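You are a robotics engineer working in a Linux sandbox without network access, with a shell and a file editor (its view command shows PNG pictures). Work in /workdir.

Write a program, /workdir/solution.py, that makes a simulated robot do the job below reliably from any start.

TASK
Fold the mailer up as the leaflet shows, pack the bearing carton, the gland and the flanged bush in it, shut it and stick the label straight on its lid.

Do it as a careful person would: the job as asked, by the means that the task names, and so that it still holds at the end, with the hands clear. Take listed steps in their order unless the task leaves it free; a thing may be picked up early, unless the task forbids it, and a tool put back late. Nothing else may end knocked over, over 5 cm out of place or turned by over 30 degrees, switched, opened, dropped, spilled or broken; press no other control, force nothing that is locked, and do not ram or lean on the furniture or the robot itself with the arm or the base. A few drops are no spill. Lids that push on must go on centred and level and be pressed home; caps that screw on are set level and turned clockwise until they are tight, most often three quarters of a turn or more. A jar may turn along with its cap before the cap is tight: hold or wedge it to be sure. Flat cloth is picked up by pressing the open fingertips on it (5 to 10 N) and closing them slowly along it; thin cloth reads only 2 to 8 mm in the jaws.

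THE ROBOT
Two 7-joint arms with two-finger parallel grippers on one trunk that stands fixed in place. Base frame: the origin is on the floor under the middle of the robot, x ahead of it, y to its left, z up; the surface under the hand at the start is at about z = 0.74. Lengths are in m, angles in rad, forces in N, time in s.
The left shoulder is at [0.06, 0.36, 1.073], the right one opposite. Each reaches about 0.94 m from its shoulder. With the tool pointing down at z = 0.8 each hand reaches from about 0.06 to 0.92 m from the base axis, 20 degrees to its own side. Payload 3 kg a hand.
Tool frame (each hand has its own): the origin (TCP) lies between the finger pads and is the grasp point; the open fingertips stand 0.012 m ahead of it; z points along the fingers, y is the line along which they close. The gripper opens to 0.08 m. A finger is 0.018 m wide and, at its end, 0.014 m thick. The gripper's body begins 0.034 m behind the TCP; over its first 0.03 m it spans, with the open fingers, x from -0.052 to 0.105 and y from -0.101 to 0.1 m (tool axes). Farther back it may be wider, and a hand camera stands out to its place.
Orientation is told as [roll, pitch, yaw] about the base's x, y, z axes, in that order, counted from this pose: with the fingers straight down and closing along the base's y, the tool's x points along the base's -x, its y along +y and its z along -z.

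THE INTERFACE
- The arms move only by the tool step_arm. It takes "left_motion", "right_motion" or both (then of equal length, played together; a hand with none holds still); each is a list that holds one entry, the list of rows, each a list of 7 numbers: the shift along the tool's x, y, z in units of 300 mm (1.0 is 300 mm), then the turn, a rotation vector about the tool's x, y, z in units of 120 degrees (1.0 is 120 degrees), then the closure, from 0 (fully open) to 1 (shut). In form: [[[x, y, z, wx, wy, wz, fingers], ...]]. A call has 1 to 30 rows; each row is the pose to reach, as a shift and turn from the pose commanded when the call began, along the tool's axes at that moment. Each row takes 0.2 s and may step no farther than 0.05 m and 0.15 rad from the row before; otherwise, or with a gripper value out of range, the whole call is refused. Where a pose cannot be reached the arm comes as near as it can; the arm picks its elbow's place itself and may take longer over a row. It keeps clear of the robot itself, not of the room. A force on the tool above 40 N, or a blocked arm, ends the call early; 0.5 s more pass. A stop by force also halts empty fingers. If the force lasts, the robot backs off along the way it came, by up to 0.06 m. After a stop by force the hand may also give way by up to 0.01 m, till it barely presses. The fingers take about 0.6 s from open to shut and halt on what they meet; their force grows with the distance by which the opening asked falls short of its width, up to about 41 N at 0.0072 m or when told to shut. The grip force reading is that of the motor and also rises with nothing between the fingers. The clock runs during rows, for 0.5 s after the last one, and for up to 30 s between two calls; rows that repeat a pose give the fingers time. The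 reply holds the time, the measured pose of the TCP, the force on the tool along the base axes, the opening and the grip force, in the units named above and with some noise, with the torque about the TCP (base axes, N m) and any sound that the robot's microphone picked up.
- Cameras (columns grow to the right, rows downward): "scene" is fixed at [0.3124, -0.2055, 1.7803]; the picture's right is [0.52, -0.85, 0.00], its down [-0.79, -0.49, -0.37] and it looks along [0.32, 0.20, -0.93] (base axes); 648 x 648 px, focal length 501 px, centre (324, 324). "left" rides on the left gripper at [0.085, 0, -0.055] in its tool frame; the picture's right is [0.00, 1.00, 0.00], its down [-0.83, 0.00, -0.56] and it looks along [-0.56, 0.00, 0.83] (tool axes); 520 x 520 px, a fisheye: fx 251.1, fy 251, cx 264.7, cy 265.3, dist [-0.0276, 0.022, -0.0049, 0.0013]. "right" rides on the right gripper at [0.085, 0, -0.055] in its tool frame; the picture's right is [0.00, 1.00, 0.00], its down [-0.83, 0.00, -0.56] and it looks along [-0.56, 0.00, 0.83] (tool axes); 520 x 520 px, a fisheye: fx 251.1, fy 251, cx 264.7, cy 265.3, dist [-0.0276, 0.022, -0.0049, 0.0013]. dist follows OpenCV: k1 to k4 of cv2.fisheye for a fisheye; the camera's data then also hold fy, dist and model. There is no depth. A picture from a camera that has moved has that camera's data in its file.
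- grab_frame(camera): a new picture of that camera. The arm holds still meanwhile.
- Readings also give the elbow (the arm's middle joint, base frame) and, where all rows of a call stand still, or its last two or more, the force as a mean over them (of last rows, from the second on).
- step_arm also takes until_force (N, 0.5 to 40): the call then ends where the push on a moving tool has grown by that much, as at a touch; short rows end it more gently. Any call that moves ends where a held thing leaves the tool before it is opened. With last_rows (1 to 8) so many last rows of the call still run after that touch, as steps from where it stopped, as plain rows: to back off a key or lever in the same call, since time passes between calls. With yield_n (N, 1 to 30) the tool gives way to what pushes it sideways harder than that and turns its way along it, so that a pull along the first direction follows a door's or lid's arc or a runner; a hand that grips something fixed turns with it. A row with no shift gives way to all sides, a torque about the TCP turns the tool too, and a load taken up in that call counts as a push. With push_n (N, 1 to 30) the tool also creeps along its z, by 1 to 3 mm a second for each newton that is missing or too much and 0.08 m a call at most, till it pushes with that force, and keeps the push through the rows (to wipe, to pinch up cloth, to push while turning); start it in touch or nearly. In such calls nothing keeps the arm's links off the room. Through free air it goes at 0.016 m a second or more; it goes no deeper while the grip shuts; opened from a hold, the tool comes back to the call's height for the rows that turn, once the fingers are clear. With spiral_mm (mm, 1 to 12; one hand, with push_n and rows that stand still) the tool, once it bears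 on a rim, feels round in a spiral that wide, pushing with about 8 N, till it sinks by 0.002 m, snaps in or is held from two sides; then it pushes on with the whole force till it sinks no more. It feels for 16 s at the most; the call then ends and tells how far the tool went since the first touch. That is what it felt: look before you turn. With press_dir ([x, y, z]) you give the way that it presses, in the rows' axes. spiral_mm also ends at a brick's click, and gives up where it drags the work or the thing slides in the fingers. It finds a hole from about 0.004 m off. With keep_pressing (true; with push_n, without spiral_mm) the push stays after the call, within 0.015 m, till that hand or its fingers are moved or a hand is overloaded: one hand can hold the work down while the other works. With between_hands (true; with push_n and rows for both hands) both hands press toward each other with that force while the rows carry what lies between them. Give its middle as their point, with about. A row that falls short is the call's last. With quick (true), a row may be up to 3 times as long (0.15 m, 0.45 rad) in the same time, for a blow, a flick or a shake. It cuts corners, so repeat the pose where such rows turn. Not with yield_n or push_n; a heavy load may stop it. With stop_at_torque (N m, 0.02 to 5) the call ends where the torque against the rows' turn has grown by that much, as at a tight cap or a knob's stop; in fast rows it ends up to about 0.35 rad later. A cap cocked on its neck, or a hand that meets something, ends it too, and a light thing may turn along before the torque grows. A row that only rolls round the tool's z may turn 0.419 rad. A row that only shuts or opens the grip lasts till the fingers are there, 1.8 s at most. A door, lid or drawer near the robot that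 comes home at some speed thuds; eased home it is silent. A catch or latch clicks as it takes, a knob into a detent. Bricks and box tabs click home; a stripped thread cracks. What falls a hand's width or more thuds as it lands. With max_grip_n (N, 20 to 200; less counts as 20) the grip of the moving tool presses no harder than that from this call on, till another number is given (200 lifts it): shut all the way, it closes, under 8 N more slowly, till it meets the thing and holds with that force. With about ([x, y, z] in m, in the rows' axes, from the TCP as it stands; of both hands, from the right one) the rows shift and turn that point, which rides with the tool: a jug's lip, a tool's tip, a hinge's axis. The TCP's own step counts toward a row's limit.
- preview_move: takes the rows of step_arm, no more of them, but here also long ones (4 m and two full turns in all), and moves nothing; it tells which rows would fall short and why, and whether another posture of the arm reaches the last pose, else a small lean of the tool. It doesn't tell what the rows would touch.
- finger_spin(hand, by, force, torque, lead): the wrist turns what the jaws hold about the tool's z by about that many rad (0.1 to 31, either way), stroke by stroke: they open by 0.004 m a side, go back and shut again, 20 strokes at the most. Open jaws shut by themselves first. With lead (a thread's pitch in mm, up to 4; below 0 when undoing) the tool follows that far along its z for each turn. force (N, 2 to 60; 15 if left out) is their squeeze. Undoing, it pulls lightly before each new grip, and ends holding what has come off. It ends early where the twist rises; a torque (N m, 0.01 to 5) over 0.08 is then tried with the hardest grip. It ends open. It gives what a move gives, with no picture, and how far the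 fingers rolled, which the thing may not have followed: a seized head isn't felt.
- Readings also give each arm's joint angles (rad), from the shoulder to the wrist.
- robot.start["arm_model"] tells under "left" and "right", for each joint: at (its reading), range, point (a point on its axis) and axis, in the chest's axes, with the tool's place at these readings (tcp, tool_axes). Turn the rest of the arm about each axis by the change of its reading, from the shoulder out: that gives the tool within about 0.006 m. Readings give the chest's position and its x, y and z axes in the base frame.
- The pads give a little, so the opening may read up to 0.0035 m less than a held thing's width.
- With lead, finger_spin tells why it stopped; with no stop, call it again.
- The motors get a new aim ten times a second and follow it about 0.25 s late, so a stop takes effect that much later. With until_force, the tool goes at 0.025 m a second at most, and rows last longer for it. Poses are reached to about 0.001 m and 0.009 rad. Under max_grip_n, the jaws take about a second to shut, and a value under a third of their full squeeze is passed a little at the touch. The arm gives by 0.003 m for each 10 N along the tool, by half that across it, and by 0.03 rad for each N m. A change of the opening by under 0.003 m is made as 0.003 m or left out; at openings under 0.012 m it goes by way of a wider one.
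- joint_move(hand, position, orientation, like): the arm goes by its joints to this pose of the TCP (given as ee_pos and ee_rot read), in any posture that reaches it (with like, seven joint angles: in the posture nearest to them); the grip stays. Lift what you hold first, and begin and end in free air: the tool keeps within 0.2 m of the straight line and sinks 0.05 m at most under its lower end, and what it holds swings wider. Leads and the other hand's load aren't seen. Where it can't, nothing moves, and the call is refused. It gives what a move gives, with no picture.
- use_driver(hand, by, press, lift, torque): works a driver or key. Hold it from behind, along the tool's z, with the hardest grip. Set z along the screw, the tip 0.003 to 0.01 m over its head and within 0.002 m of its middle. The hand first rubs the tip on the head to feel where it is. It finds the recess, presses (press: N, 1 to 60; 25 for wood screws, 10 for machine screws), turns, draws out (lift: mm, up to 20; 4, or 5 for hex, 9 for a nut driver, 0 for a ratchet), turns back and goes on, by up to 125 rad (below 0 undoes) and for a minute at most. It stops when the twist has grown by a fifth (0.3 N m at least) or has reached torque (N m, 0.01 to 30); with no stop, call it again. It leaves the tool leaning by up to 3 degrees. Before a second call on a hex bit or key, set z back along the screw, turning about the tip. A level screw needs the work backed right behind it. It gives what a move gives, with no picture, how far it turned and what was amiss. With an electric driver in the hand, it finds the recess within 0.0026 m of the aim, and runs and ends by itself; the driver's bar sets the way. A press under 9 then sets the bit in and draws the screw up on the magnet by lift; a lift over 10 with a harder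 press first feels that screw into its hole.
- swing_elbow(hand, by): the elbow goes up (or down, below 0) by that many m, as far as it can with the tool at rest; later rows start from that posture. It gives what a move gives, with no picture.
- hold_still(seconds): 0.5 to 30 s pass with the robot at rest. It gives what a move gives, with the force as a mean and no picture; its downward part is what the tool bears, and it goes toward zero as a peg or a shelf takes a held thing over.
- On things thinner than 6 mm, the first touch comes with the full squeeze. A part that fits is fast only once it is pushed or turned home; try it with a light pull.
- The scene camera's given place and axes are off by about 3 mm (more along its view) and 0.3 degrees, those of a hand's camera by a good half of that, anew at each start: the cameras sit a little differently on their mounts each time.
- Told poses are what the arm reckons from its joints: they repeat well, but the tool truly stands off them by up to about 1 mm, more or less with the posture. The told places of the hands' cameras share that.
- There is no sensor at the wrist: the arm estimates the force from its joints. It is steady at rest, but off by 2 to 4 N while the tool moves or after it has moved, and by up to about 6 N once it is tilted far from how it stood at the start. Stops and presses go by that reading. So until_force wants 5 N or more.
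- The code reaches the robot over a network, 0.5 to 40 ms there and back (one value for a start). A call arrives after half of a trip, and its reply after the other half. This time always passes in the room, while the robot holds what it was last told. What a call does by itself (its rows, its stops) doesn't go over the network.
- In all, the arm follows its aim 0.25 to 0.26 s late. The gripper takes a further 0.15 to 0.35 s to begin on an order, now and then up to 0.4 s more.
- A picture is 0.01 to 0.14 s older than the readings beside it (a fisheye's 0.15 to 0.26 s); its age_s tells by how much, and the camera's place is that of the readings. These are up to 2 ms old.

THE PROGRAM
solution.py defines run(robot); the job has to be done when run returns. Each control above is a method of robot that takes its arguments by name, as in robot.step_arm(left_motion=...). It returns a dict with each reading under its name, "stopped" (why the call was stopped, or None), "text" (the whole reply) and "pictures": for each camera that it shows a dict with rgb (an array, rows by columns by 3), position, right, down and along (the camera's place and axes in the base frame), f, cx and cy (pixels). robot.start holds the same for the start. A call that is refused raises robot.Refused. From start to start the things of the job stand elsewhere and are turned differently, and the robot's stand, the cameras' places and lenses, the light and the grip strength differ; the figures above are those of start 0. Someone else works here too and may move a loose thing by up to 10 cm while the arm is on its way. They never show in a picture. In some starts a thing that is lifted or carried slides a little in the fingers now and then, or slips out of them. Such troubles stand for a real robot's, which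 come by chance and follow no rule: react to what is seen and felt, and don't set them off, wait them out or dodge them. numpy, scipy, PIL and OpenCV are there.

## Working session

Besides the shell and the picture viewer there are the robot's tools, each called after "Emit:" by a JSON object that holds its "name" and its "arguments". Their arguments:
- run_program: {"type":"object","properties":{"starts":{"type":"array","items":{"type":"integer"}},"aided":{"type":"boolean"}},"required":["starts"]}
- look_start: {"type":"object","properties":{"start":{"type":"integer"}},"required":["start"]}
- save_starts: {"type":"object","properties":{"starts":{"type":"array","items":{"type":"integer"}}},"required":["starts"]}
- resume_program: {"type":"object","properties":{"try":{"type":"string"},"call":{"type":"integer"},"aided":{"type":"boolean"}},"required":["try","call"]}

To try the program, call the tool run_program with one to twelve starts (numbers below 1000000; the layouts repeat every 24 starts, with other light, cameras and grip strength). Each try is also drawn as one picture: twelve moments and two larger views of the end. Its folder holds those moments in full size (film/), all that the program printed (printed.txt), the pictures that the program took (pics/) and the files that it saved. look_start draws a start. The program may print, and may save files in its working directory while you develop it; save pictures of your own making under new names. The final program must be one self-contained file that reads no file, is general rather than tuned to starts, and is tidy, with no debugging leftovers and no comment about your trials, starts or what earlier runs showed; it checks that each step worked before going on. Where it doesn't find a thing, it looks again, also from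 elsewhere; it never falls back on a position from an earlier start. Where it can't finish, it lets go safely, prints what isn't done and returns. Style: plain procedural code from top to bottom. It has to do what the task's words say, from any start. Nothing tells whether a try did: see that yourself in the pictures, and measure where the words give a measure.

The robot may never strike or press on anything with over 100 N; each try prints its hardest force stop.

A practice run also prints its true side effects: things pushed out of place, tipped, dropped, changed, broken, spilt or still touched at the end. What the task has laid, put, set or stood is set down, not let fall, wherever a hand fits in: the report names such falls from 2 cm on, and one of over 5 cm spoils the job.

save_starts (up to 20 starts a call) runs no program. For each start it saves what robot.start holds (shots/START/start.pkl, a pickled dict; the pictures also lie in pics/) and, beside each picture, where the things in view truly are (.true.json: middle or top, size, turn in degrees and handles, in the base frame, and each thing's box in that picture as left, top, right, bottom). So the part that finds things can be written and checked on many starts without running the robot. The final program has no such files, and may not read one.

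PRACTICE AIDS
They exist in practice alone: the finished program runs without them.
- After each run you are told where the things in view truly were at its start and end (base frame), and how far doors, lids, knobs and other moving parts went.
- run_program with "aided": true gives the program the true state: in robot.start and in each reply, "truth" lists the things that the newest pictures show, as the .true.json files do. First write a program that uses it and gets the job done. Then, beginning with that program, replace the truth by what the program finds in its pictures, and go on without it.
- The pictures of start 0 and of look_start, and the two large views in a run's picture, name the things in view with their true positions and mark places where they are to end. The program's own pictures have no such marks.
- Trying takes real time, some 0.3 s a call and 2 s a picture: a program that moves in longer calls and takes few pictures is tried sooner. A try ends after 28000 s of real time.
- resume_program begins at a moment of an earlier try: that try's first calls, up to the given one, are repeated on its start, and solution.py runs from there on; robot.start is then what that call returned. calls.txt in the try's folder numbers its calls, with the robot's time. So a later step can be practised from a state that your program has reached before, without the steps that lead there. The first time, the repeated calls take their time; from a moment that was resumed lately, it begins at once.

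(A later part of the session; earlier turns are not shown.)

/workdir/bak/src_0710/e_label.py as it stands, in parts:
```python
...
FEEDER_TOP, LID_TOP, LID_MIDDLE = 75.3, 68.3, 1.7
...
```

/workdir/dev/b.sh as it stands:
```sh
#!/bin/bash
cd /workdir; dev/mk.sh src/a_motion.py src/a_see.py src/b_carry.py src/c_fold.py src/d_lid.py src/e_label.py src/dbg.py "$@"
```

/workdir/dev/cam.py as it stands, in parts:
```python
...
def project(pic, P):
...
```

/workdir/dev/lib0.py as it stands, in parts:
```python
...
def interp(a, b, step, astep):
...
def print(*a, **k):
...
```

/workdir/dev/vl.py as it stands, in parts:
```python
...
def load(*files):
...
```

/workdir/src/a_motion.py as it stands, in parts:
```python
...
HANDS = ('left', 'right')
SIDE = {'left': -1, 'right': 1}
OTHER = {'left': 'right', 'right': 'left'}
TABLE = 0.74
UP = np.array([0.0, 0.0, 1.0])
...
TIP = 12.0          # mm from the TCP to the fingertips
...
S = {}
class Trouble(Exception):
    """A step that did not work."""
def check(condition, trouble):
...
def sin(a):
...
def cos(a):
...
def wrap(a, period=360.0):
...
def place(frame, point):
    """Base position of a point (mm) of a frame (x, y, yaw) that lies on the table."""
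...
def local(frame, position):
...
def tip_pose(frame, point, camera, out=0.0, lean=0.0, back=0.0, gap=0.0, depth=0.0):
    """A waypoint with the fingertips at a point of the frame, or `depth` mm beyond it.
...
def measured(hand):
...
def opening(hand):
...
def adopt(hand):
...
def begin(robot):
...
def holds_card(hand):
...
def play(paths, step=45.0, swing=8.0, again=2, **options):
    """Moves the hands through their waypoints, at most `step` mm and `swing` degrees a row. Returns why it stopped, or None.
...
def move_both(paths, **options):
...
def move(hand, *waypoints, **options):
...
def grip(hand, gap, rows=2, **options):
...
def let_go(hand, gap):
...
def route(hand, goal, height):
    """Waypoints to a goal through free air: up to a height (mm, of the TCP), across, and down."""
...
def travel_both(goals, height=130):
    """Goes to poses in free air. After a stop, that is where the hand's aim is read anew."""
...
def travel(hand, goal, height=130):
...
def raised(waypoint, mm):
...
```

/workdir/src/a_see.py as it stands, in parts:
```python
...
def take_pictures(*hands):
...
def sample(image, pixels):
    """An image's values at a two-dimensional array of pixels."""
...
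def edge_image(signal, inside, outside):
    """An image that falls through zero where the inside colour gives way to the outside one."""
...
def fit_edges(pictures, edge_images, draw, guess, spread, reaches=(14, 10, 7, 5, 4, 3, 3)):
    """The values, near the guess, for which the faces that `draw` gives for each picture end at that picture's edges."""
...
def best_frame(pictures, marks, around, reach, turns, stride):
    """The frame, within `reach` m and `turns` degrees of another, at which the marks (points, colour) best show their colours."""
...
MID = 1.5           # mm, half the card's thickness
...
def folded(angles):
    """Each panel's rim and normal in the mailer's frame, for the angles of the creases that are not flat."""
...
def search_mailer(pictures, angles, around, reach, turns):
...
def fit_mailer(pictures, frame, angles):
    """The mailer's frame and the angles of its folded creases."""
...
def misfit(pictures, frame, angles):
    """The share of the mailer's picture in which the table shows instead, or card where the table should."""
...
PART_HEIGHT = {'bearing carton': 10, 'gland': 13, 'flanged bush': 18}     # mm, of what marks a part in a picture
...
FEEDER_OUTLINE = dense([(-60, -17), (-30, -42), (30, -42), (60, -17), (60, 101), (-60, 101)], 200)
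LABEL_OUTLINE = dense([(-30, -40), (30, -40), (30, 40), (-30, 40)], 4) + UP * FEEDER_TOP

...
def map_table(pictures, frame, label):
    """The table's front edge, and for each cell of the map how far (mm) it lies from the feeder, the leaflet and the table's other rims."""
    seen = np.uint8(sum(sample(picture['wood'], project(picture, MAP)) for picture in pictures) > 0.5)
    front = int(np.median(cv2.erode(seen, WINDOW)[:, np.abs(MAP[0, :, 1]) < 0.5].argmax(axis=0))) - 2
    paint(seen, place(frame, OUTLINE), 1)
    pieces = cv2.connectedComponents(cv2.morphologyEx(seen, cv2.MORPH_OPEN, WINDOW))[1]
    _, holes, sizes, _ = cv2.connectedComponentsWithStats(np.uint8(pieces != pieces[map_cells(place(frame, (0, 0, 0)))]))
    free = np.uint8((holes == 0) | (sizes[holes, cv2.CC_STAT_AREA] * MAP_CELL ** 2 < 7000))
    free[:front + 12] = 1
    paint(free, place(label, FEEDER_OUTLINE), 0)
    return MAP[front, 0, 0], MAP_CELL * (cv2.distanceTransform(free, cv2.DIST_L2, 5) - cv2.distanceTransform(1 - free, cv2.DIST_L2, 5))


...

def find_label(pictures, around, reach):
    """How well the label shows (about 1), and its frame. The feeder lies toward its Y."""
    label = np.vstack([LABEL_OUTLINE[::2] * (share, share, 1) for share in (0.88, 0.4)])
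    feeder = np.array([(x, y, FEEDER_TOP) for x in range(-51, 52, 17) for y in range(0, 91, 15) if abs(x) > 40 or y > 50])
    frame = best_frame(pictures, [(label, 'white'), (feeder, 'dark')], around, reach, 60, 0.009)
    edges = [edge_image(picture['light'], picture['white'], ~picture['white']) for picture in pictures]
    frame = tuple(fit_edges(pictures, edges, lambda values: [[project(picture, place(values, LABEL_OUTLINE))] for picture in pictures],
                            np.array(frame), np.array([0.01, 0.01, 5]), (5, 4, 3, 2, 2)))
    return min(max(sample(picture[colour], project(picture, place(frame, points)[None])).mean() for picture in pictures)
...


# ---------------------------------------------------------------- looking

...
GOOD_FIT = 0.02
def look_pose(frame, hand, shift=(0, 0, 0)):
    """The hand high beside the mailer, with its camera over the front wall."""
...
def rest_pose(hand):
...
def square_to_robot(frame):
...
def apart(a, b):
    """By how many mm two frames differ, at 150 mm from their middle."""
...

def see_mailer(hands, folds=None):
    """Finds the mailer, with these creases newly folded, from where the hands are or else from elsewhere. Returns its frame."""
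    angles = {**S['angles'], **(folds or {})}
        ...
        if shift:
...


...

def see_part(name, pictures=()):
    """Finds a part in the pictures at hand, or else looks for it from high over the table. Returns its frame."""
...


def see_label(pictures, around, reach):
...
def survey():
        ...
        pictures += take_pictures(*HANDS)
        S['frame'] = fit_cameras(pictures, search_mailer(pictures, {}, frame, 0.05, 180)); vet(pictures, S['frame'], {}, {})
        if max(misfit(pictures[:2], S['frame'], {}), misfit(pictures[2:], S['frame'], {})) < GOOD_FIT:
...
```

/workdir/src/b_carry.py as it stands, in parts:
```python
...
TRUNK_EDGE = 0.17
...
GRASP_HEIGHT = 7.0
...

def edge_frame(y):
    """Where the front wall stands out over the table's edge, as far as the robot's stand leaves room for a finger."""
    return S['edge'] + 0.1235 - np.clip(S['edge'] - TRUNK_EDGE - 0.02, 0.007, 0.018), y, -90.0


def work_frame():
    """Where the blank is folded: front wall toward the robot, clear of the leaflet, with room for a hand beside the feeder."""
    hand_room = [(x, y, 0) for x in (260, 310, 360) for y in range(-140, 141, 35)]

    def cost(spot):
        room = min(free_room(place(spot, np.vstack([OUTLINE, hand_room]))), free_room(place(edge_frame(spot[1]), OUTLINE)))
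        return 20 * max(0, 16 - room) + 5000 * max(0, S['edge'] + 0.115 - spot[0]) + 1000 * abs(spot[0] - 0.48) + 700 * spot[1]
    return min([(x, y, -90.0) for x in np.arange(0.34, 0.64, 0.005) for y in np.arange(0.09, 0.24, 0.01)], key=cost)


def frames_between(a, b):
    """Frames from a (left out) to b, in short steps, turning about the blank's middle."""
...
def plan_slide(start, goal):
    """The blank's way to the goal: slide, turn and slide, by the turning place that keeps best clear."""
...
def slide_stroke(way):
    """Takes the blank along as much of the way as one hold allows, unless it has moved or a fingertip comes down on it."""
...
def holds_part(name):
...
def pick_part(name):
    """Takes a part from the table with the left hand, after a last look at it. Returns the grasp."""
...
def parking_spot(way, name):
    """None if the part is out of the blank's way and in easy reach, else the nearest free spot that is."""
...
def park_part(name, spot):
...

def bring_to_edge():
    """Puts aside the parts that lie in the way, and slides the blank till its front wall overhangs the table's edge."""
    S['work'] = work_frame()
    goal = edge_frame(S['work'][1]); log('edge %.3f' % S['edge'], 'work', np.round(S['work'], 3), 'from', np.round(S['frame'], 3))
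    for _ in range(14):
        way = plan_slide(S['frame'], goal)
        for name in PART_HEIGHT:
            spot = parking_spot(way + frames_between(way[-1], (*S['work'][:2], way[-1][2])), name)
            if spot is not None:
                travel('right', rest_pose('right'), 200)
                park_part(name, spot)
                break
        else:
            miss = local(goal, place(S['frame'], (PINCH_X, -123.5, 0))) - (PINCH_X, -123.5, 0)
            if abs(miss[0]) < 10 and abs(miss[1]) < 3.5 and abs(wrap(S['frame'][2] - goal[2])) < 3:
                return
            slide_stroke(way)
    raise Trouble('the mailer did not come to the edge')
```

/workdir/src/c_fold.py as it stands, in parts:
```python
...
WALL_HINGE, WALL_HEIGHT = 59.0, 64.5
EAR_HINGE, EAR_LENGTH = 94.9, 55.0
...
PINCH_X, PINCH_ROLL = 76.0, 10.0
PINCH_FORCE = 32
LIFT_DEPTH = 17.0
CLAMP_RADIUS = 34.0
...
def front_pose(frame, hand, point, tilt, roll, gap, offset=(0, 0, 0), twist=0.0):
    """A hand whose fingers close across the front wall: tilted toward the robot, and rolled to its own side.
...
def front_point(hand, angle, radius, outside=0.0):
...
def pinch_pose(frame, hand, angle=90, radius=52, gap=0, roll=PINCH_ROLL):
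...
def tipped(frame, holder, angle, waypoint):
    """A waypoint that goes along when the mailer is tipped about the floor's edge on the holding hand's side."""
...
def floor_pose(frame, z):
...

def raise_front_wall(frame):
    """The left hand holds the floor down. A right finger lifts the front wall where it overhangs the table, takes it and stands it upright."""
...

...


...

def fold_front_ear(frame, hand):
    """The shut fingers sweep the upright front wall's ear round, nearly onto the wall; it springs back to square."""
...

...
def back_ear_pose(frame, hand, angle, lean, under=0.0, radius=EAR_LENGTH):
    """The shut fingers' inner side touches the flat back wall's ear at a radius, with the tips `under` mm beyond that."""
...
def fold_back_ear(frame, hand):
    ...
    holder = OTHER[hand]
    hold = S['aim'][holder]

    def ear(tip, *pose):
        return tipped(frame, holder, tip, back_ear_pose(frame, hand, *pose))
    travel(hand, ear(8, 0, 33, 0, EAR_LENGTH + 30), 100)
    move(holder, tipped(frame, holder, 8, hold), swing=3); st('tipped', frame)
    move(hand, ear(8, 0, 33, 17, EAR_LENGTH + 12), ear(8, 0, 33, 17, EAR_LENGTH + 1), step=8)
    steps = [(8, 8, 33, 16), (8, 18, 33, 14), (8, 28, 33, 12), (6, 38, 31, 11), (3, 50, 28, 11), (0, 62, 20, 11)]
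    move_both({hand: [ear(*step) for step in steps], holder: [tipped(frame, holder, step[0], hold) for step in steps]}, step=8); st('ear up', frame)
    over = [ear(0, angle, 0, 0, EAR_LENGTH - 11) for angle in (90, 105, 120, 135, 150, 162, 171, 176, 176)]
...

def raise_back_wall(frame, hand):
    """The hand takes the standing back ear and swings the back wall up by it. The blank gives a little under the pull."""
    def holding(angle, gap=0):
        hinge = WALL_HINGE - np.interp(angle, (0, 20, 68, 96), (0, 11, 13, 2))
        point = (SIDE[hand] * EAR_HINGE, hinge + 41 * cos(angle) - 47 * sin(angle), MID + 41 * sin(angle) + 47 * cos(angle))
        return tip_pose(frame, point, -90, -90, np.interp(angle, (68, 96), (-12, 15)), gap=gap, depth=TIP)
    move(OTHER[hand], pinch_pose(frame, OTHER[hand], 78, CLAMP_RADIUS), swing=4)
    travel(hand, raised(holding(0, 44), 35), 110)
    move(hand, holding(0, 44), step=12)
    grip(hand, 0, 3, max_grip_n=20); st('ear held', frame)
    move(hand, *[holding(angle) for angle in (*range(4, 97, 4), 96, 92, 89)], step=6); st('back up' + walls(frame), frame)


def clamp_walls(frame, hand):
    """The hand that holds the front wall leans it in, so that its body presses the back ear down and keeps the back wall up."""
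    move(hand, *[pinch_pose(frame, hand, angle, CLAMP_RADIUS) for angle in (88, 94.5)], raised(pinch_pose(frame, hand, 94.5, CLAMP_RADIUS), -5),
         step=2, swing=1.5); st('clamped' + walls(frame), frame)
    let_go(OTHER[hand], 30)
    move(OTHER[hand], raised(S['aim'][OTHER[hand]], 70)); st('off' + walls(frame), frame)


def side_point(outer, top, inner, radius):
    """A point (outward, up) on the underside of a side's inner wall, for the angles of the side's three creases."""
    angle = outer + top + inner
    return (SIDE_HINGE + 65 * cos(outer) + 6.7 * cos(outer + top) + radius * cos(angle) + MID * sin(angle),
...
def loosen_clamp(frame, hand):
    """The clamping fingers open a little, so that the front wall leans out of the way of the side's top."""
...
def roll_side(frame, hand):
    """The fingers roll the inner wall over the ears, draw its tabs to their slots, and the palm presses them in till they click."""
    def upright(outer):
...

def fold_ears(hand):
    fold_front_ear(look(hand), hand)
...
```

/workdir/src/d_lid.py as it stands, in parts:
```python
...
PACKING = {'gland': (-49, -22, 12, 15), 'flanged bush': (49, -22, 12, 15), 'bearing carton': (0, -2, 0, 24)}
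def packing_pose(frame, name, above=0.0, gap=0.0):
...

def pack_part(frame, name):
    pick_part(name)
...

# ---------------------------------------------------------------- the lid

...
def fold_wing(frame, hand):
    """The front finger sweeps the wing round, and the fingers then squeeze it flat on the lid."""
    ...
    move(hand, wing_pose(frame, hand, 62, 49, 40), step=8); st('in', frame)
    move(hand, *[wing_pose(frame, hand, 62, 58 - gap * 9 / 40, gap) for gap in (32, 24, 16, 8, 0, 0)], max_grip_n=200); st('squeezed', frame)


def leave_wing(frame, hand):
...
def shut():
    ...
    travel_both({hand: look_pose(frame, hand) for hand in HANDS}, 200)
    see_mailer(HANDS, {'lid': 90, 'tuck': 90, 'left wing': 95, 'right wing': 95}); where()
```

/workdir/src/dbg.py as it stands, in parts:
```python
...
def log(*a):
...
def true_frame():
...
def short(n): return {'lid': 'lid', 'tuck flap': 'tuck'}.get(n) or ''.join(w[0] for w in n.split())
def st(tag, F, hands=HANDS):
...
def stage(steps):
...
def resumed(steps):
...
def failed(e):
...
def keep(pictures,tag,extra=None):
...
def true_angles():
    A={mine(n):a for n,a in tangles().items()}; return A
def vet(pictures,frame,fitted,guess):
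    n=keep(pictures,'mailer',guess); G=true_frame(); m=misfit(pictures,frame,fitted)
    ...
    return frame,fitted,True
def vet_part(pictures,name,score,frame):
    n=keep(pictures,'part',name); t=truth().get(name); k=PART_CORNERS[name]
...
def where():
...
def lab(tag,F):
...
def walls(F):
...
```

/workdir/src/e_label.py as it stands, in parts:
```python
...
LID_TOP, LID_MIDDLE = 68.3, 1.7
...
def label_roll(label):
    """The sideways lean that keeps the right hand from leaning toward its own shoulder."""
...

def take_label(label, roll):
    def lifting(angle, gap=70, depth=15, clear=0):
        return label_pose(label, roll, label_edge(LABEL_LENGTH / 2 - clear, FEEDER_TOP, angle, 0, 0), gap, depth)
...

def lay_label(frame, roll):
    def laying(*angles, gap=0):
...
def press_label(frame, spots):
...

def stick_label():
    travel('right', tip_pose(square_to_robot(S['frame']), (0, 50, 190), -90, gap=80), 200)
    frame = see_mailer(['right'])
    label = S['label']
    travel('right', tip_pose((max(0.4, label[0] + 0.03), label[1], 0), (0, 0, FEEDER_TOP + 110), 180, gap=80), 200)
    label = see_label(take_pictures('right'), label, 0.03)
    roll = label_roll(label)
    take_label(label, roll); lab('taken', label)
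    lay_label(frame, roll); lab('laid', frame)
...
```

```bash
cd /workdir && grep -h "^tipped" runs/0[5-8]*/log.txt | cut -c1-150 | tail -24; python3 - <<'E'
import json,glob
t=json.load(open(glob.glob('/workdir/shots/4/pics/*scene*.true.json')[0]))
t=t if isinstance(t,list) else t.get('things',t)
for x in t:
    if x['name'] in ('gland','flanged bush','bearing carton','label','mailer'): print({k:v for k,v in x.items() if k!='box'})
E
```

```text
tipped t106 L(-190.2 83.8 45.5) F(-2 -0 2) g0.0 R(80.3 -60.2 56.7) F(-0 -0 -1) g0.0 M(10.6 52.6 1.1) fw=27
tipped t110 L(-190.7 83.8 46.2) F(-1 -1 2) g0.0 R(79.8 -60.7 56.7) F(2 -0 -3) g0.0 M(-2.1 54.2 4.7) fw=37 lfe=90
tipped t104 L(-190.2 83.6 45.7) F(-2 -1 0) g0.0 R(78.0 -59.3 66.7) F(-2 2 5) g2.5 M(5.2 0.9 0.5) tilt3 fw=88 lfe=90 row=2
tipped t138 L(-82.3 -59.0 56.5) F(1 -1 2) g3.0 R(190.3 82.8 44.6) F(1 2 1) g0.0 M(-3.2 0.2 0.1) tilt7 fw=90 lfe=89 low=7
tipped t113 L(-80.8 -59.7 58.1) F(3 -2 6) g3.0 R(191.9 83.3 41.2) F(2 3 1) g0.0 M(-2.6 -1.5 -0.6) tilt5 fw=90 low=2 lwt=2
tipped t145 L(-190.2 83.6 45.6) F(-2 -2 1) g0.0 R(82.7 -59.3 53.1) F(-1 2 0) g3.0 M(3.1 -0.0 0.3) tilt8 fw=89 rfe=88 row=7
tipped t187 L(-215.5 -5.7 59.8) F(-2 -3 1) g79.5 R(68.6 -58.2 42.4) F(-2 -1 10) g2.7 M(2.7 -0.4 0.1) tilt7 fw=92 lbe=87 lfe=88 rbe=86 rfe=86 row=7
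tipped t113 L(-81.5 -59.7 57.9) F(3 0 4) g3.0 R(190.8 82.5 45.2) F(3 2 0) g0.0 M(-3.5 -1.5 -0.5) tilt5 fw=90 low=2 lwt=2
tipped t146 L(-189.9 84.7 45.7) F(-1 -2 1) g0.0 R(79.3 -59.9 40.4) F(3 1 -1) g2.7 M(2.2 -0.1 0.0) tilt8 fw=89 rbe=89 rfe=87 row=7
tipped t186 L(-215.1 -4.7 59.8) F(-4 -3 1) g80.0 R(78.9 -58.1 41.4) F(0 -0 2) g2.7 M(2.5 -0.8 0.4) tilt7 fw=92 lbe=89 lfe=88 rbe=92 rfe=87 row=7
tipped t147 L(-190.1 84.1 46.3) F(-2 -1 0) g0.0 R(82.0 -60.0 38.1) F(2 2 -1) g2.7 M(2.8 -0.7 0.1) tilt8 fw=89 rfe=88 row=8
tipped t188 L(-215.5 -4.6 60.1) F(1 -3 1) g80.0 R(80.3 -57.7 37.8) F(-1 -0 9) g2.7 M(2.3 0.1 0.1) tilt7 fw=92 lbe=89 lfe=88 rbe=90 rfe=88 row=7
tipped t147.1 L(-189.5 84.4 45.9) F(-2 -1 0) g0.0 R(81.3 -59.7 38.6) F(2 0 0) g2.7 M(1.7 -0.6 0.2) tilt8 rfe=88
tipped t186.8 L(-215.1 -4.8 60.4) F(-3 -3 -0) g80.0 R(81.1 -57.9 37.2) F(-1 -2 9) g2.7 M(2.2 -0.4 0.3) tilt7 lbe=89 lfe=88 rbe=90 rfe=88
tipped t146.6 L(-190.2 84.2 45.4) F(-2 -3 2) g0.0 R(81.0 -59.3 38.3) F(2 -0 0) g2.7 M(1.7 0.1 0.2) tilt8 rfe=88
tipped t187.2 L(-215.5 -4.8 60.3) F(-1 -4 0) g80.0 R(80.3 -57.5 37.0) F(-1 -1 12) g2.7 M(2.0 0.1 0.1) tilt7 lbe=89 lfe=88 rbe=90 rfe=88
tipped t239.4 L(-81.0 -60.0 49.6) F(-1 -1 4) g2.7 R(215.2 -5.8 59.6) F(2 -0 -1) g79.8 M(-3.5 0.4 0.1) tilt7 lbe=90 lfe=90 rfe=88
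{'name': 'mailer', 'centre': [0.451, -0.084, 0.741], 'size': [0.196, 0.118, 0.003], 'yaw': -91.0, 'tilt': 0, 'foot_top_z': [0.74, 0.743]}
{'name': 'bearing carton', 'centre': [0.571, 0.138, 0.748], 'size': [0.05, 0.05, 0.017], 'yaw': 106.0, 'tilt': 0, 'foot_top_z': [0.74, 0.757]}
{'name': 'gland', 'centre': [0.397, 0.25, 0.748], 'size': [0.036, 0.042, 0.016], 'yaw': 152.0, 'tilt': 0, 'foot_top_z': [0.74, 0.756]}
{'name': 'flanged bush', 'centre': [0.311, 0.153, 0.749], 'size': [0.038, 0.038, 0.018], 'yaw': 173.0, 'tilt': 0, 'foot_top_z': [0.74, 0.758]}
{'name': 'label', 'centre': [0.534, -0.365, 0.815], 'size': [0.06, 0.08, 0.0], 'yaw': -95.0, 'tilt': 0, 'foot_top_z': [0.815, 0.816]}
```

```bash
cd /workdir && mkdir -p bak/c10 && cp src/*.py bak/c10/ && grep -h "^squeezed\|^pressed\|^lid 90\|^straddled\|^off.*lid\|^label" runs/08[0-7]*/log.txt | cut -c1-200 | tail -14
python3 - <<'E'
import re
def sub(path, old, new, count=1):
    s=open(path).read(); assert s.count(old)>=1,(path,old[:60]); open(path,'w').write(s.replace(old,new) if count==0 else s.replace(old,new,count))
def between(path, a, b, new):
    s=open(path).read(); i=s.index(a); j=s.index(b,i) if b else len(s); open(path,'w').write(s[:i]+new+s[j:])
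open('/workdir/dev/ed.py','w').write('''def sub(path, old, new, count=1):
    path='/workdir/src/%s.py'%path
    s=open(path).read(); assert s.count(old)>=1,(path,old[:60]); assert count==0 or s.count(old)==1,('many',path,old[:60]); open(path,'w').write(s.replace(old,new))
def between(path, a, b, new):
    path='/workdir/src/%s.py'%path
    s=open(path).read(); i=s.index(a); j=s.index(b,i) if b else len(s); open(path,'w').write(s[:i]+new+s[j:])
''')
E
```

```text
squeezed t354.8 L(-76.4 -59.9 51.1) F(-5 -4 2) g3.0 R(77.5 57.3 133.0) F(6 -1 0) g5.0 M(-0.9 0.3 0.7) rlw=172
squeezed t368.5 L(-76.7 57.3 133.6) F(-8 -7 4) g5.5 R(76.5 57.1 133.2) F(1 -0 2) g5.0 M(-2.3 -1.9 -0.0) llw=172 rlw=172
straddled t385.7 L(-74.5 58.9 133.6) F(-3 -5 1) g5.3 R(0.0 48.0 163.4) F(1 4 2) g53.5 M(0.6 2.0 0.6) llw=172 rlw=103 tuck=105
lid 90 t403.0 L(-143.5 48.9 133.5) F(-1 -3 0) g40.5 R(-0.4 -50.2 80.3) F(1 1 6) g79.5 M(0.3 -4.9 0.7) llw=103 lid=88 rlw=103 tuck=91
pressed t404.1 L(-143.5 49.0 133.4) F(-1 -3 -0) g40.5 R(-0.5 -50.0 77.6) F(1 3 4) g79.5 M(0.3 -4.9 0.7) llw=103 lid=91 rlw=103 tuck=89
off t406.4 L(-143.6 49.0 133.4) F(-1 -3 1) g40.5 R(0.0 -49.7 159.9) F(0 3 -1) g79.5 M(0.3 -4.8 0.7) llw=103 lid=91 rlw=103 tuck=89
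lid 90.7 tuck 89.0 rlw 103.1
lid 90.7 tuck 89.0 rlw 103.1
```

```bash
cd /workdir && python3 - <<'E'
import sys; sys.path.insert(0,'dev')
from ed import *
# ---- motion
open('src/a_motion.py','a').write('''

def back_off(hand):
    """Opens the fingers a little, and draws the hand back along them and up."""
    adopt(hand)
    position, rotation, _ = S['aim'][hand]
    clear = position - 0.04 * rotation[:, 2]
    play({hand: [(None, None, min(80, opening(hand) + 14))] * 4 + [(clear, None, None), (clear + 0.06 * UP, None, None)]}, step=15)


def attempt(step, frame, hand):
    """Does a step with one hand. If that is stopped, the hand backs off and the other one takes its place again."""
    hold = S['aim'][OTHER[hand]]
    try:
        step(frame, hand)
    except Trouble as trouble:
        print('Backing off, as %s.' % trouble); log('ATTEMPT', step.__name__, trouble)
        back_off(hand)
        play({OTHER[hand]: [hold]}, 12, 3)
''')
# ---- seeing
between('a_see','def see_mailer(','def see_part(','''def see_mailer(hands, *folds):
    """Finds the mailer, from where the hands are or else from elsewhere, and notes which of these sets of new folds it shows."""
    options = [{**S['angles'], **fold} for fold in folds or [{}]]
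    for shift in (None, (0, 0, 40), (0, 30, 80)):
        if shift:
            travel_both({hand: look_pose(square_to_robot(S['frame']), hand, shift) for hand in hands}, 260)
        pictures = take_pictures(*hands)
        for moved in (False, True):
            fits = [fit_mailer(pictures, search_mailer(pictures, angles, S['frame'], 0.14, 40) if moved else S['frame'], angles) for angles in options]
            misfits = [misfit(pictures, *fit) + 0.001 * rank for rank, fit in enumerate(fits)]; vet(pictures, *fits[np.argmin(misfits)], options, misfits)
            if min(misfits) < GOOD_FIT:
                S['frame'], S['angles'] = fits[np.argmin(misfits)]
                return S['frame']
    raise Trouble('the mailer does not look as it should')


def look(hand, *folds, shift=(0, 0, 0)):
    travel(hand, look_pose(S['frame'], hand, shift), 200)
    return see_mailer([hand], *folds)


def angle_of(crease):
    return S['angles'].get(crease, 0)


''')
sub('a_see',"""argmax(axis=0))) - 2""","""argmax(axis=0))) - 3""")
sub('a_see',"""vet(pictures, S['frame'], {}, {})""","""vet(pictures, S['frame'], {}, [{}], [0])""")
between('a_see','def find_label(','# ---------------------------------------------------------------- looking','''def share_of(pictures, colour, frame, points):
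    return max(sample(picture[colour], project(picture, place(frame, points)[None])).mean() for picture in pictures)


def fit_label(pictures, frame, top, reaches):
    """How well the label shows (about 1) near a frame at a height, and its own frame."""
    edges = [edge_image(picture['light'], picture['white'], ~picture['white']) for picture in pictures]
    frame = tuple(fit_edges(pictures, edges, lambda values: [[project(picture, place(values, LABEL_OUTLINE + UP * top))] for picture in pictures],
                            np.array(frame), np.array([0.01, 0.01, 5]), reaches))
    return share_of(pictures, 'white', frame, 0.88 * LABEL_OUTLINE + UP * top), frame


def find_label(pictures, around, reach):
    """How well the label shows on its feeder (about 1), and its frame. The feeder lies toward its Y."""
    label = np.vstack([LABEL_OUTLINE[::2] * share for share in (0.88, 0.4)]) + UP * FEEDER_TOP
    feeder = np.array([(x, y, FEEDER_TOP) for x in range(-51, 52, 17) for y in range(0, 91, 15) if abs(x) > 40 or y > 50])
    frame = best_frame(pictures, [(label, 'white'), (feeder, 'dark')], around, reach, 60, 0.009)
    score, frame = fit_label(pictures, frame, FEEDER_TOP, (5, 4, 3, 2, 2))
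    return min(score, share_of(pictures, 'dark', frame, feeder)), frame


''')
sub('a_see',"(-30, 40)], 4) + UP * FEEDER_TOP","(-30, 40)], 4)")
# ---- carrying
between('b_carry','def edge_frame(','def work_frame(','''def edge_frame(y):
    """Where the front wall stands out over the table's edge, as far as the robot's stand leaves room for a finger."""
    return S['edge'] + 0.1235 - np.clip(S['edge'] - TRUNK_EDGE - 0.02, 0.008, 0.018), y, -90.0


def at_edge(frame, goal):
    """Whether a finger fits between the table's edge and the robot's stand under the front wall."""
    x, y, _ = place(frame, (PINCH_X, -123.5, 0))
    return max(TRUNK_EDGE + 0.018, S['edge'] - 0.03) < x < S['edge'] - 0.007 and apart(frame, goal) < 25


''')
between('b_carry','def bring_to_edge(',None,'''def bring_to_edge():
    """Puts aside the parts that lie in the way, and slides the blank till its front wall overhangs the table's edge."""
    goal, lag = edge_frame(S['work'][1]), 0.002; log('edge %.3f' % S['edge'], 'work', np.round(S['work'], 3), 'from', np.round(S['frame'], 3))
    for _ in range(14):
        way = plan_slide(S['frame'], (goal[0] - lag, *goal[1:]))
        for name in PART_HEIGHT:
            spot = parking_spot(way + frames_between(way[-1], (*S['work'][:2], way[-1][2])), name)
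            if spot is not None:
                travel('right', rest_pose('right'), 200)
                park_part(name, spot)
                break
        else:
            if at_edge(S['frame'], goal):
                return
            slide_stroke(way)
            if apart(S['frame'], goal) < 15:
                lag += (place(S['frame'], (PINCH_X, -123.5, 0)) - place(goal, (PINCH_X, -123.5, 0)))[0]
    raise Trouble('the mailer did not come to the edge')
''')
# ---- folding
between('c_fold','def raise_front_wall(','def fold_front_ear(','''def raise_front_wall(frame, hand):
    """The other hand holds the floor down. A finger lifts the front wall where it overhangs the table, takes it and stands it upright."""
    def pushing(angle, tilt, beyond=-0.5, gap=80, back=0):
        return front_pose(frame, hand, front_point(hand, angle, WALL_HEIGHT + beyond, MID), tilt, 0, gap, (0, -gap / 2, TIP - LIFT_DEPTH + back))

    def pinching(angle):
        return pinch_pose(frame, hand, angle, WALL_HEIGHT + TIP - LIFT_DEPTH, roll=0)
    holder = OTHER[hand]
    travel_both({holder: floor_pose(frame, 18), hand: pushing(0, 17, 5, back=38)}, 90)
    move_both({holder: [floor_pose(frame, 6)], hand: [pushing(0, 17, 4, back=22)]}, step=6)
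    move_both({holder: [floor_pose(frame, -3)], hand: [pushing(0, 17, 3.5)]}, step=2.5); st('beside', frame)
    move(hand, pushing(0, 17, -1), step=2)
    move(hand, pushing(8, 24, -1), pushing(16, 32, -1), pushing(26, 40), step=4, swing=3)
    move(hand, *[pushing(angle, min(40, 90 - angle)) for angle in (34, 42, 50, 55)], step=6)
    move(hand, *[pushing(55, 35, gap=gap) for gap in (68, 56, 44, 32, 20, 8)], *[pinching(55)] * 3, max_grip_n=200); st('pinched', frame)
    check(holds_card(hand), 'the front wall was not caught')
    move(holder, raised(S['aim'][holder], 90))
    move(hand, *[pinching(angle) for angle in (62, 70, 80, 90)], step=6); st('upright', frame)


def take_front_wall(hand, radius=52, angle=90):
    """Pinches the front wall, unless the hand has it already. A wall that has sprung back is stood up again."""
    for tries in range(3):
        if holds_card(hand):
            return
        if tries or S['aim'][hand][2] == 0:
            back_off(hand)
            look(hand, {}, {'front wall': 55})
        frame, now = S['frame'], angle if angle_of('front wall') > 80 else angle_of('front wall')
        travel(hand, pinch_pose(frame, hand, now, 90, 30), 120)
        if not (play({hand: [pinch_pose(frame, hand, now, radius + 6, 30)]}, step=12) or play({hand: [pinch_pose(frame, hand, now, radius, 30)]}, step=2)):
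            grip(hand, 0, 3, max_grip_n=PINCH_FORCE)
            move(hand, *[pinch_pose(frame, hand, between, radius) for between in np.linspace(now, angle, 3)[1:]], step=6); st('taken', frame)
    check(holds_card(hand), 'the front wall is not in the fingers')
    

def leave_front_wall(hand):
    let_go(hand, 30)
    move(hand, pinch_pose(S['frame'], hand, 90, 120, 30))


def bring_to_work():
    """Slides the blank to the table's edge, raises its front wall there, and draws it back by that wall to where it is folded."""
    S['work'] = work_frame()
    for _ in range(3):
        bring_to_edge()
        attempt(raise_front_wall, S['frame'], 'right')
        if holds_card('right'):
            break
        travel_both({hand: look_pose(S['frame'], hand) for hand in HANDS}, 200)
        see_mailer(HANDS, {}, {'front wall': 25})
    check(holds_card('right'), 'the front wall could not be raised')
    radius = WALL_HEIGHT + TIP - LIFT_DEPTH + 0.5
    for _ in range(3):
        take_front_wall('right', radius)
        move('right', pinch_pose(S['work'], 'right', radius=radius, roll=0), step=20); st('drawn', S['work'])
        S['frame'] = S['work']
        look('left', {'front wall': 90}, {'front wall': 55})
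        if holds_card('right') and apart(S['frame'], S['work']) < 25:
            return
    raise Trouble('the mailer could not be drawn back from the edge')


'''.replace('\n    \n','\n\n'))
sub('c_fold',"""    hold = S['aim'][holder]

    def ear(tip, *pose):
        return tipped(frame, holder, tip, back_ear_pose(frame, hand, *pose))
""","""    hold = S['aim'][holder]

    def ear(tip, *pose):
        return tipped(frame, holder, tip, back_ear_pose(frame, hand, *pose))

    def holding(tip):
        return raised(tipped(frame, holder, tip, hold), 0 if angle_of(holder + ' front ear') else EAR_LENGTH * sin(tip))
""")
sub('c_fold',"""    move(holder, tipped(frame, holder, 8, hold), swing=3); st('tipped', frame)""","""    move(holder, holding(8), swing=3); st('tipped', frame)""")
sub('c_fold',"""holder: [tipped(frame, holder, step[0], hold) for step in steps]}, step=8)""","""holder: [holding(step[0]) for step in steps]}, step=8)""")
between('c_fold','def raise_back_wall(','def side_point(','''def raise_back_wall(frame, hand):
    """The hand swings the back wall up by its standing ear, and the blank gives a little under the pull.

    The other hand then leans the front wall in, so that its body presses the other back ear down and keeps the back wall up.
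    """
    holder, start = OTHER[hand], angle_of('back wall')

    def holding(angle, gap=0):
        hinge = WALL_HINGE - np.interp(angle, (start, start + 20, 72, 96), (0, 11, 13, 2))
        point = (SIDE[hand] * EAR_HINGE, hinge + 41 * cos(angle) - 47 * sin(angle), MID + 41 * sin(angle) + 47 * cos(angle))
        return tip_pose(frame, point, -90, -90, np.interp(angle, (68, 96), (-12, 15)), gap=gap, depth=TIP)
    move(holder, pinch_pose(frame, holder, 78, CLAMP_RADIUS), swing=4)
    travel(hand, raised(holding(start, 44), 35), 110)
    move(hand, holding(start, 44), step=12)
    grip(hand, 0, 3, max_grip_n=20); st('ear held', frame)
    check(holds_card(hand), 'the back ear is not in the fingers')
    move(hand, *[holding(angle) for angle in (*np.arange(start + 4, 96, 4), 96, 96, 92, 89)], step=6); st('back up' + walls(frame), frame)
    clamp = [pinch_pose(frame, holder, angle, CLAMP_RADIUS) for angle in (88, 94.5)]
    move(holder, *clamp, raised(clamp[-1], -5), step=2, swing=1.5); st('clamped' + walls(frame), frame)
    let_go(hand, 30)
    move(hand, raised(S['aim'][hand], 70)); st('off' + walls(frame), frame)


'''.replace('(start, start + 20, 72, 96)','(start, start + (68 - start) * 0.3, 68, 96)'))
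between('c_fold','def fold_ears(',None,'''def fold_ears(hand, radius):
    front, back = {hand + ' front ear': 92}, {hand + ' back ear': 92}
    look(hand)
    for _ in range(3):
        take_front_wall(OTHER[hand], radius)
        for ear, step in ((' front ear', fold_front_ear), (' back ear', fold_back_ear)):
            if not angle_of(hand + ear):
                attempt(step, S['frame'], hand)
        look(hand, {**front, **back}, front, back, {}, shift=(0, 110, 0))
        if angle_of(hand + ' front ear') and angle_of(hand + ' back ear'):
            return
    raise Trouble('the %s ears did not fold' % hand)


def fold_back_wall():
    for _ in range(3):
        take_front_wall('right', CLAMP_RADIUS)
        attempt(raise_back_wall, S['frame'], 'left')
        look('left', *[{'front wall': 94, 'back wall': angle} for angle in (87, 65, 45, 25, 0)])
        if angle_of('back wall') > 78:
            return
        check(angle_of('back wall') < 60, 'the back wall stuck halfway')
    raise Trouble('the back wall did not stay up')


def side_angles(hand, *angles):
    return dict(zip((hand + ' outer wall', hand + ' wall top', hand + ' inner wall'), angles))


def fold_side(hand):
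    for _ in range(3):
        attempt(raise_side, S['frame'], hand)
        if angle_of(look_at_side(hand)) > 25:
            break
    else:
        raise Trouble('the %s side did not rise' % hand)
    if hand == 'left':
        loosen_clamp(S['frame'], 'right')
    roll_side(S['frame'], hand)
    look(hand, side_angles(hand, 90, 90, 90))


def erect():
    """Folds the blank up to an open box. One hand holds the front wall all the time."""
    take_front_wall('left')
    leave_front_wall('right')
    fold_ears('right', 52)
    take_front_wall('right', CLAMP_RADIUS)
    leave_front_wall('left')
    fold_ears('left', CLAMP_RADIUS)
    fold_back_wall()
    fold_side('left')
    take_front_wall('left', 45, 87.5)
    leave_front_wall('right')
    look('right', {'front wall': 88})
    fold_side('right')
    leave_front_wall('left')
''')
sub('c_fold',"""        if angle_of(look_at_side(hand)) > 25:""","""        look(hand, side_angles(hand, 42, 2, 2), side_angles(hand, 20, 2, 2), {})
        if angle_of(hand + ' outer wall') > 25:""")
sub('c_fold',"""        if tries or S['aim'][hand][2] == 0:
""","""        if tries:
""")
# ---- packing
between('d_lid','def pack_part(','# ---------------------------------------------------------------- the lid','''def put_in(name):
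    """Brings a part round the lid's wing and sets it down in the box. Tells whether it stayed in the fingers till there."""
    pick_part(name)
    frame = see_mailer(['right'])
    beside = [tip_pose(frame, point, -90) for point in ((-265, 20, 90), (-175, -12, 90))]
    if local(frame, S['aim']['left'][0])[1] > 0:
        move('left', *route('left', beside[0], 60), beside[1])
    travel('left', packing_pose(frame, name, 70), 100)
    if holds_part(name):
        play({'left': [packing_pose(frame, name, 12)]}, step=16)
        play({'left': [packing_pose(frame, name)]}, step=3); st('down', frame)
    held = holds_part(name)
    let_go('left', opening('left') + 7); st('open', frame)
    move('left', packing_pose(frame, name, 72, None))
    if not held:
        travel('left', tip_pose(frame, (-20, 10, 240), -90, gap=80), 250)
        see_part(name, take_pictures('left'))
    move('left', *[(*waypoint[:2], None) for waypoint in beside[::-1]])
    return held


def in_box(name):
    x, y, _ = local(S['frame'], (*S['parts'][name][:2], TABLE))
    return abs(x) < 82 and abs(y) < 50


def pack():
    travel('right', look_pose(S['frame'], 'right', (60, 0, 0)), 200)
    for name in PACKING:
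        check(any(put_in(name) or in_box(name) for _ in range(4)), 'the %s did not get into the box' % name); where()
        del S['parts'][name]
    travel('left', tip_pose(S['frame'], (-20, 10, 240), -90, gap=80), 250); keep(take_pictures('left'), 'packed')


''')
sub('d_lid',"""    frame = see_mailer(['right'])
    take_front_wall(frame, 'left', 50, 88.5)
    fold_wing(frame, 'right')
    leave_front_wall(frame, 'left')
""","""    see_mailer(['right'])
    take_front_wall('left', 50, 88.5)
    frame = S['frame']
    fold_wing(frame, 'right')
    leave_front_wall('left')
""")
sub('d_lid',"""    see_mailer(HANDS, {'lid': 90, 'tuck': 90, 'left wing': 95, 'right wing': 95}); where()""",
"""    see_mailer(HANDS, *[{'lid': lid, 'tuck': 90, 'left wing': 95, 'right wing': 95} for lid in (90, 70, 50)]); where()
    check(angle_of('lid') > 84, 'the lid did not stay shut')""")
sub('d_lid',"""max_grip_n=200); st('squeezed', frame)
""","""max_grip_n=200); st('squeezed', frame)
    check(4 < opening(hand) < 9, 'the %s wing is not folded' % hand)
""")
# ---- label
sub('e_label',"def take_label(label, roll):\n","def take_label(label, hand):\n    roll = label_roll(label)\n\n")
s=open('src/e_label.py').read(); i=s.index('def take_label'); j=s.index('def lay_label')
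s=s[:i]+s[i:j].replace("'right'","hand")+s[j:]; open('src/e_label.py','w').write(s)
between('e_label','def stick_label(',None,'''def fetch_label():
    """Peels the label off its feeder with the right hand. Returns where it lay."""
    for _ in range(3):
        label = S['label']
        travel('right', tip_pose((max(0.4, label[0] + 0.03), label[1], 0), (0, 0, FEEDER_TOP + 110), 180, gap=80), 200)
        label = see_label(take_pictures('right'), label, 0.03)
        attempt(take_label, label, 'right')
        pictures = take_pictures('right'); keep(pictures, 'taken'); log('share', share_of(pictures, 'white', label, 0.8 * LABEL_OUTLINE + UP * FEEDER_TOP)); lab('taken', label)
        if S['aim']['right'][2] == 0 and share_of(pictures, 'white', label, 0.8 * LABEL_OUTLINE + UP * FEEDER_TOP) < 0.7:
            return label
    raise Trouble('the label did not come off its feeder')


def check_label():
    travel('right', tip_pose(S['frame'], (0, 50, 190), -90, gap=80), 200)
    frame = see_mailer(['right'])
    middle = (*place(frame, (0, LID_MIDDLE, 0))[:2], frame[2])
    pictures = take_pictures('right'); keep(pictures, 'onlid')
    score, label = fit_label(pictures, middle, LID_TOP, (14, 10, 7, 5, 3, 2)); log('on lid %.2f' % score, np.round(local(middle, (*label[:2], TABLE)), 1), round(label[2] - middle[2], 1)); lab('pressed', frame)
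    check(score > 0.8 and abs(label[2] - middle[2]) < 8, 'the label does not lie straight on the lid')


def stick_label():
    travel('left', look_pose(S['frame'], 'left', (-80, 0, 0)), 200)
    roll = label_roll(fetch_label())
    frame = see_mailer(['left'])
    lay_label(frame, roll); lab('laid', frame)
    travel('right', tip_pose(frame, (0, 0, LID_TOP + 25), -90), 110)
    press_label(frame, [(y, gap) for gap in (0, 26) for y in (0, 27, -27)])
    check_label()


# ---------------------------------------------------------------- the job

def stand_clear():
    """Sets down a part that is still held, lets go, and takes the hands away."""
    for hand in HANDS:
        position, rotation = measured(hand)
        if S['aim'][hand][2] == 0 and opening(hand) > 20:
            adopt(hand)
            play({hand: [(np.array([*position[:2], TABLE + (GRASP_HEIGHT + TIP) / 1000]), rotation, 0)]}, step=5, until_force=8)
        if position[2] < TABLE + 0.19:
            back_off(hand)
    play({hand: route(hand, rest_pose(hand), 270) for hand in HANDS})


def run(robot):
    begin(robot)
    steps = [('finding the things', survey), ('raising the front wall', bring_to_work), ('folding the mailer up', erect),
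             ('packing the parts', pack), ('shutting the lid', shut), ('sticking the label on', stick_label)]; steps = resumed(steps)
    try:
        while steps:
            steps[0][1]()
            del steps[0]; stage(steps)
        print('The mailer is folded, packed, shut and labelled.')
    except (Trouble, robot.Refused) as trouble:
        print('Stopped, as %s. Not done: %s.' % (trouble, ', '.join(name for name, _ in steps))); failed(trouble); return
    stand_clear()
''')
between('dbg','def vet(','def vet_part(','''def vet(pictures,frame,fitted,options,misfits):
    guess=options[int(np.argmin(misfits))]; n=keep(pictures,'mailer',options); G=true_frame(); m='fit '+'/'.join('%.0f'%(1000*v) for v in misfits)
    if not G: log(n,'t%.1f'%S['last']['time'],m,np.round(frame,4),' '.join('%s=%.0f'%(short(k),a) for k,a in fitted.items() if abs(a-guess[k])>3)); return
    A=true_angles(); e=[*local(G,[*frame[:2],0])[:2],wrap(frame[2]-G[2])]
    log(n,''.join(p['hand'][0] for p in pictures),'t%.1f'%S['last']['time'],m,'err(%.1f %.1f %.1f)'%tuple(e),'moved %.1f'%apart(G,S.get('frame',G)),' '.join('%s=%.0f/%s'%(short(k),a,'%.0f'%A[k] if k in A else '?') for k,a in fitted.items() if (k in A and abs(A[k]-a)>4) or abs(a-guess[k])>4), 'VISION OFF' if max(abs(e[0]),abs(e[1]),3*abs(e[2]))>3 else '')
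''')
E
dev/b.sh && echo ok
```

```text
ok
```

Emit:
{"name": "run_program", "arguments": {"starts": [28,25], "aided": true}}

```text
start 28: the program ran to its end; ended at 104 s after 77 calls; force stops 1, the hardest at 43 N; side effects: sp box front is still touched; picture: runs/093_start28/film.png
truly, at the start (base frame, m): mailer middle [0.451, -0.084, 0.741], turned -91.0 degrees; bearing carton middle [0.571, 0.138, 0.748], turned 106.0 degrees; mailer inside top [0.455, -0.084, 0.743], turned -91.0 degrees; gland middle [0.397, 0.25, 0.748], turned 152.0 degrees; flanged bush middle [0.311, 0.153, 0.749], turned 173.0 degrees; label middle [0.534, -0.365, 0.815], turned -95.0 degrees; label feeder middle [0.576, -0.369, 0.777], turned -95.0 degrees; mailer right lid wing middle [0.631, -0.199, 0.741], turned to 0.0 degrees (shut 90.0, open 0.0); mailer right back ear middle [0.539, -0.207, 0.741], turned to 0.0 degrees (shut 90.0, open 0.0); mailer right inner wall middle [0.447, -0.286, 0.741], turned to 0.0 degrees (shut 90.0, open 0.0); mailer left inner wall middle [0.456, 0.118, 0.741], turned to 0.0 degrees (shut 90.0, open 0.0); mailer right wall top middle [0.447, -0.25, 0.741], turned to 0.0 degrees (shut 90.0, open 0.0); mailer left wall top middle [0.455, 0.083, 0.741], turned to 0.0 degrees (shut 90.0, open 0.0); mailer right outer wall middle [0.448, -0.215, 0.741], turned to -0.0 degrees (shut 90.0, open 0.0); mailer left outer wall middle [0.454, 0.047, 0.741], turned to -0.0 degrees (shut 90.0, open 0.0); mailer left back ear middle [0.544, 0.036, 0.741], turned to 0.0 degrees (shut 90.0, open 0.0)
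truly, at the end (base frame, m): mailer middle [0.363, 0.084, 0.742], turned -90.0 degrees; bearing carton middle [0.649, 0.321, 0.748], turned 86.0 degrees; mailer inside top [0.367, 0.084, 0.743], turned -90.0 degrees; gland middle [0.391, 0.481, 0.748], turned 170.0 degrees; flanged bush middle [0.572, 0.401, 0.749], turned -153.0 degrees; label middle [0.534, -0.365, 0.815], turned -95.0 degrees; mailer right front ear middle [0.3, -0.037, 0.772], turned to 0.2 degrees (shut 90.0, open 0.0); mailer front wall middle [0.3, 0.084, 0.774], turned to 83.7 degrees (shut 90.0, open 0.0); mailer right outer wall middle [0.362, -0.047, 0.742], turned to 0.7 degrees (shut 90.0, open 0.0); mailer left front ear middle [0.301, 0.205, 0.773], turned to 0.0 degrees (shut 90.0, open 0.0); mailer left outer wall middle [0.363, 0.215, 0.742], turned to 0.0 degrees (shut 90.0, open 0.0); mailer right wall top middle [0.362, -0.083, 0.742], turned to 0.0 degrees (shut 90.0, open 0.0); mailer back wall middle [0.454, 0.084, 0.742], turned to -0.0 degrees (shut 90.0, open 0.0); mailer left back ear middle [0.453, 0.205, 0.742], turned to 0.1 degrees (shut 90.0, open 0.0); mailer left wall top middle [0.363, 0.251, 0.742], turned to 0.0 degrees (shut 90.0, open 0.0); mailer right inner wall middle [0.362, -0.118, 0.743], turned to 0.0 degrees (shut 90.0, open 0.0)
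truly, parts that move: mailer right lid wing turns from 90 (shut) to 0 (open) degrees: 0 at the start, 0 to 0 on the way, 0 at the end; mailer right back ear turns from 90 (shut) to 0 (open) degrees: 0 at the start, 0 to 0.1 on the way, 0.1 at the end; mailer right inner wall turns from 90 (shut) to 0 (open) degrees: 0 at the start, 0 to 0 on the way, 0 at the end; mailer left inner wall turns from 90 (shut) to 0 (open) degrees: 0 at the start, 0 to 0 on the way, 0 at the end; mailer right wall top turns from 90 (shut) to 0 (open) degrees: 0 at the start, 0 to 0 on the way, 0 at the end; mailer left wall top turns from 90 (shut) to 0 (open) degrees: 0 at the start, 0 to 0 on the way, 0 at the end; mailer right outer wall turns from 90 (shut) to 0 (open) degrees: -0 at the start, -0 to 0.8 on the way, 0.7 at the end; mailer left outer wall turns from 90 (shut) to 0 (open) degrees: -0 at the start, -0 to -0 on the way, 0 at the end
Stopped, as a move was stopped: out of reach. Not done: raising the front wall, folding the mailer up, packing the parts, shutting the lid, sticking the label on.

start 25: the program ran to its end; ended at 511 s after 295 calls; force stops 0; side effects: sp label is still touched; picture: runs/093_start25/film.png
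truly, at the start (base frame, m): mailer middle [0.58, -0.236, 0.741], turned -8.0 degrees; bearing carton middle [0.45, 0.166, 0.748], turned -34.0 degrees; mailer inside top [0.58, -0.232, 0.743], turned -8.0 degrees; gland middle [0.652, 0.284, 0.748], turned 131.0 degrees; flanged bush middle [0.396, 0.071, 0.749], turned 149.0 degrees; label middle [0.435, -0.415, 0.815], turned -119.0 degrees; mailer front wall middle [0.567, -0.326, 0.741], turned to 0.0 degrees (shut 90.0, open 0.0); label feeder middle [0.473, -0.436, 0.777], turned -119.0 degrees; mailer right front ear middle [0.687, -0.342, 0.741], turned to -0.0 degrees (shut 90.0, open 0.0); mailer left front ear middle [0.447, -0.308, 0.741], turned to -0.0 degrees (shut 90.0, open 0.0); mailer tuck flap middle [0.617, 0.029, 0.741], turned to -0.0 degrees (shut 90.0, open 0.0); mailer right outer wall middle [0.709, -0.254, 0.741], turned to -0.0 degrees (shut 90.0, open 0.0); mailer left outer wall middle [0.45, -0.218, 0.741], turned to -0.0 degrees (shut 90.0, open 0.0); mailer back wall middle [0.592, -0.145, 0.741], turned to -0.0 degrees (shut 90.0, open 0.0); mailer right wall top middle [0.745, -0.259, 0.741], turned to 0.0 degrees (shut 90.0, open 0.0); mailer left wall top middle [0.414, -0.212, 0.741], turned to 0.0 degrees (shut 90.0, open 0.0)
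truly, at the end (base frame, m): mailer middle [0.536, 0.111, 0.741], turned -116.0 degrees; label middle [0.547, 0.045, 0.893], turned -116.0 degrees; mailer right wall top middle [0.495, 0.025, 0.807], turned to 86.5 degrees (shut 90.0, open 0.0); mailer lid middle [0.537, 0.111, 0.805], turned to 90.6 degrees (shut 90.0, open 0.0); mailer right lid wing middle [0.502, 0.037, 0.781], turned to 103.0 degrees (shut 90.0, open 0.0); mailer right inner wall middle [0.497, 0.028, 0.775], turned to 92.8 degrees (shut 90.0, open 0.0); mailer right outer wall middle [0.494, 0.022, 0.774], turned to 89.6 degrees (shut 90.0, open 0.0); mailer back wall middle [0.589, 0.086, 0.774], turned to 91.1 degrees (shut 90.0, open 0.0); mailer tuck flap middle [0.485, 0.135, 0.774], turned to 89.0 degrees (shut 90.0, open 0.0); mailer front wall middle [0.483, 0.136, 0.774], turned to 89.3 degrees (shut 90.0, open 0.0); mailer left wall top middle [0.577, 0.197, 0.807], turned to 80.1 degrees (shut 90.0, open 0.0); mailer left lid wing middle [0.572, 0.184, 0.781], turned to 103.1 degrees (shut 90.0, open 0.0); mailer left inner wall middle [0.576, 0.193, 0.776], turned to 99.2 degrees (shut 90.0, open 0.0); mailer left outer wall middle [0.579, 0.2, 0.774], turned to 89.7 degrees (shut 90.0, open 0.0); leaflet middle [0.922, -0.035, 0.873], turned -92.0 degrees
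truly, parts that move: mailer front wall turns from 90 (shut) to 0 (open) degrees: 0 at the start, 0 to 92.3 on the way, 89.3 at the end; mailer right front ear turns from 90 (shut) to 0 (open) degrees: -0 at the start, -0 to 170 on the way, 89.5 at the end; mailer left front ear turns from 90 (shut) to 0 (open) degrees: -0 at the start, -0 to 167.5 on the way, 89.5 at the end; mailer tuck flap turns from 90 (shut) to 0 (open) degrees: -0 at the start, -0 to 108.8 on the way, 89 at the end; mailer right outer wall turns from 90 (shut) to 0 (open) degrees: -0 at the start, -0 to 90.4 on the way, 89.6 at the end; mailer left outer wall turns from 90 (shut) to 0 (open) degrees: -0 at the start, -0 to 90.4 on the way, 89.7 at the end; mailer back wall turns from 90 (shut) to 0 (open) degrees: -0 at the start, -0 to 91.2 on the way, 91.1 at the end; mailer right wall top turns from 90 (shut) to 0 (open) degrees: 0 at the start, 0 to 86.6 on the way, 86.5 at the end
Stopped, as a move was stopped: out of reach. Not done: sticking the label on.
```

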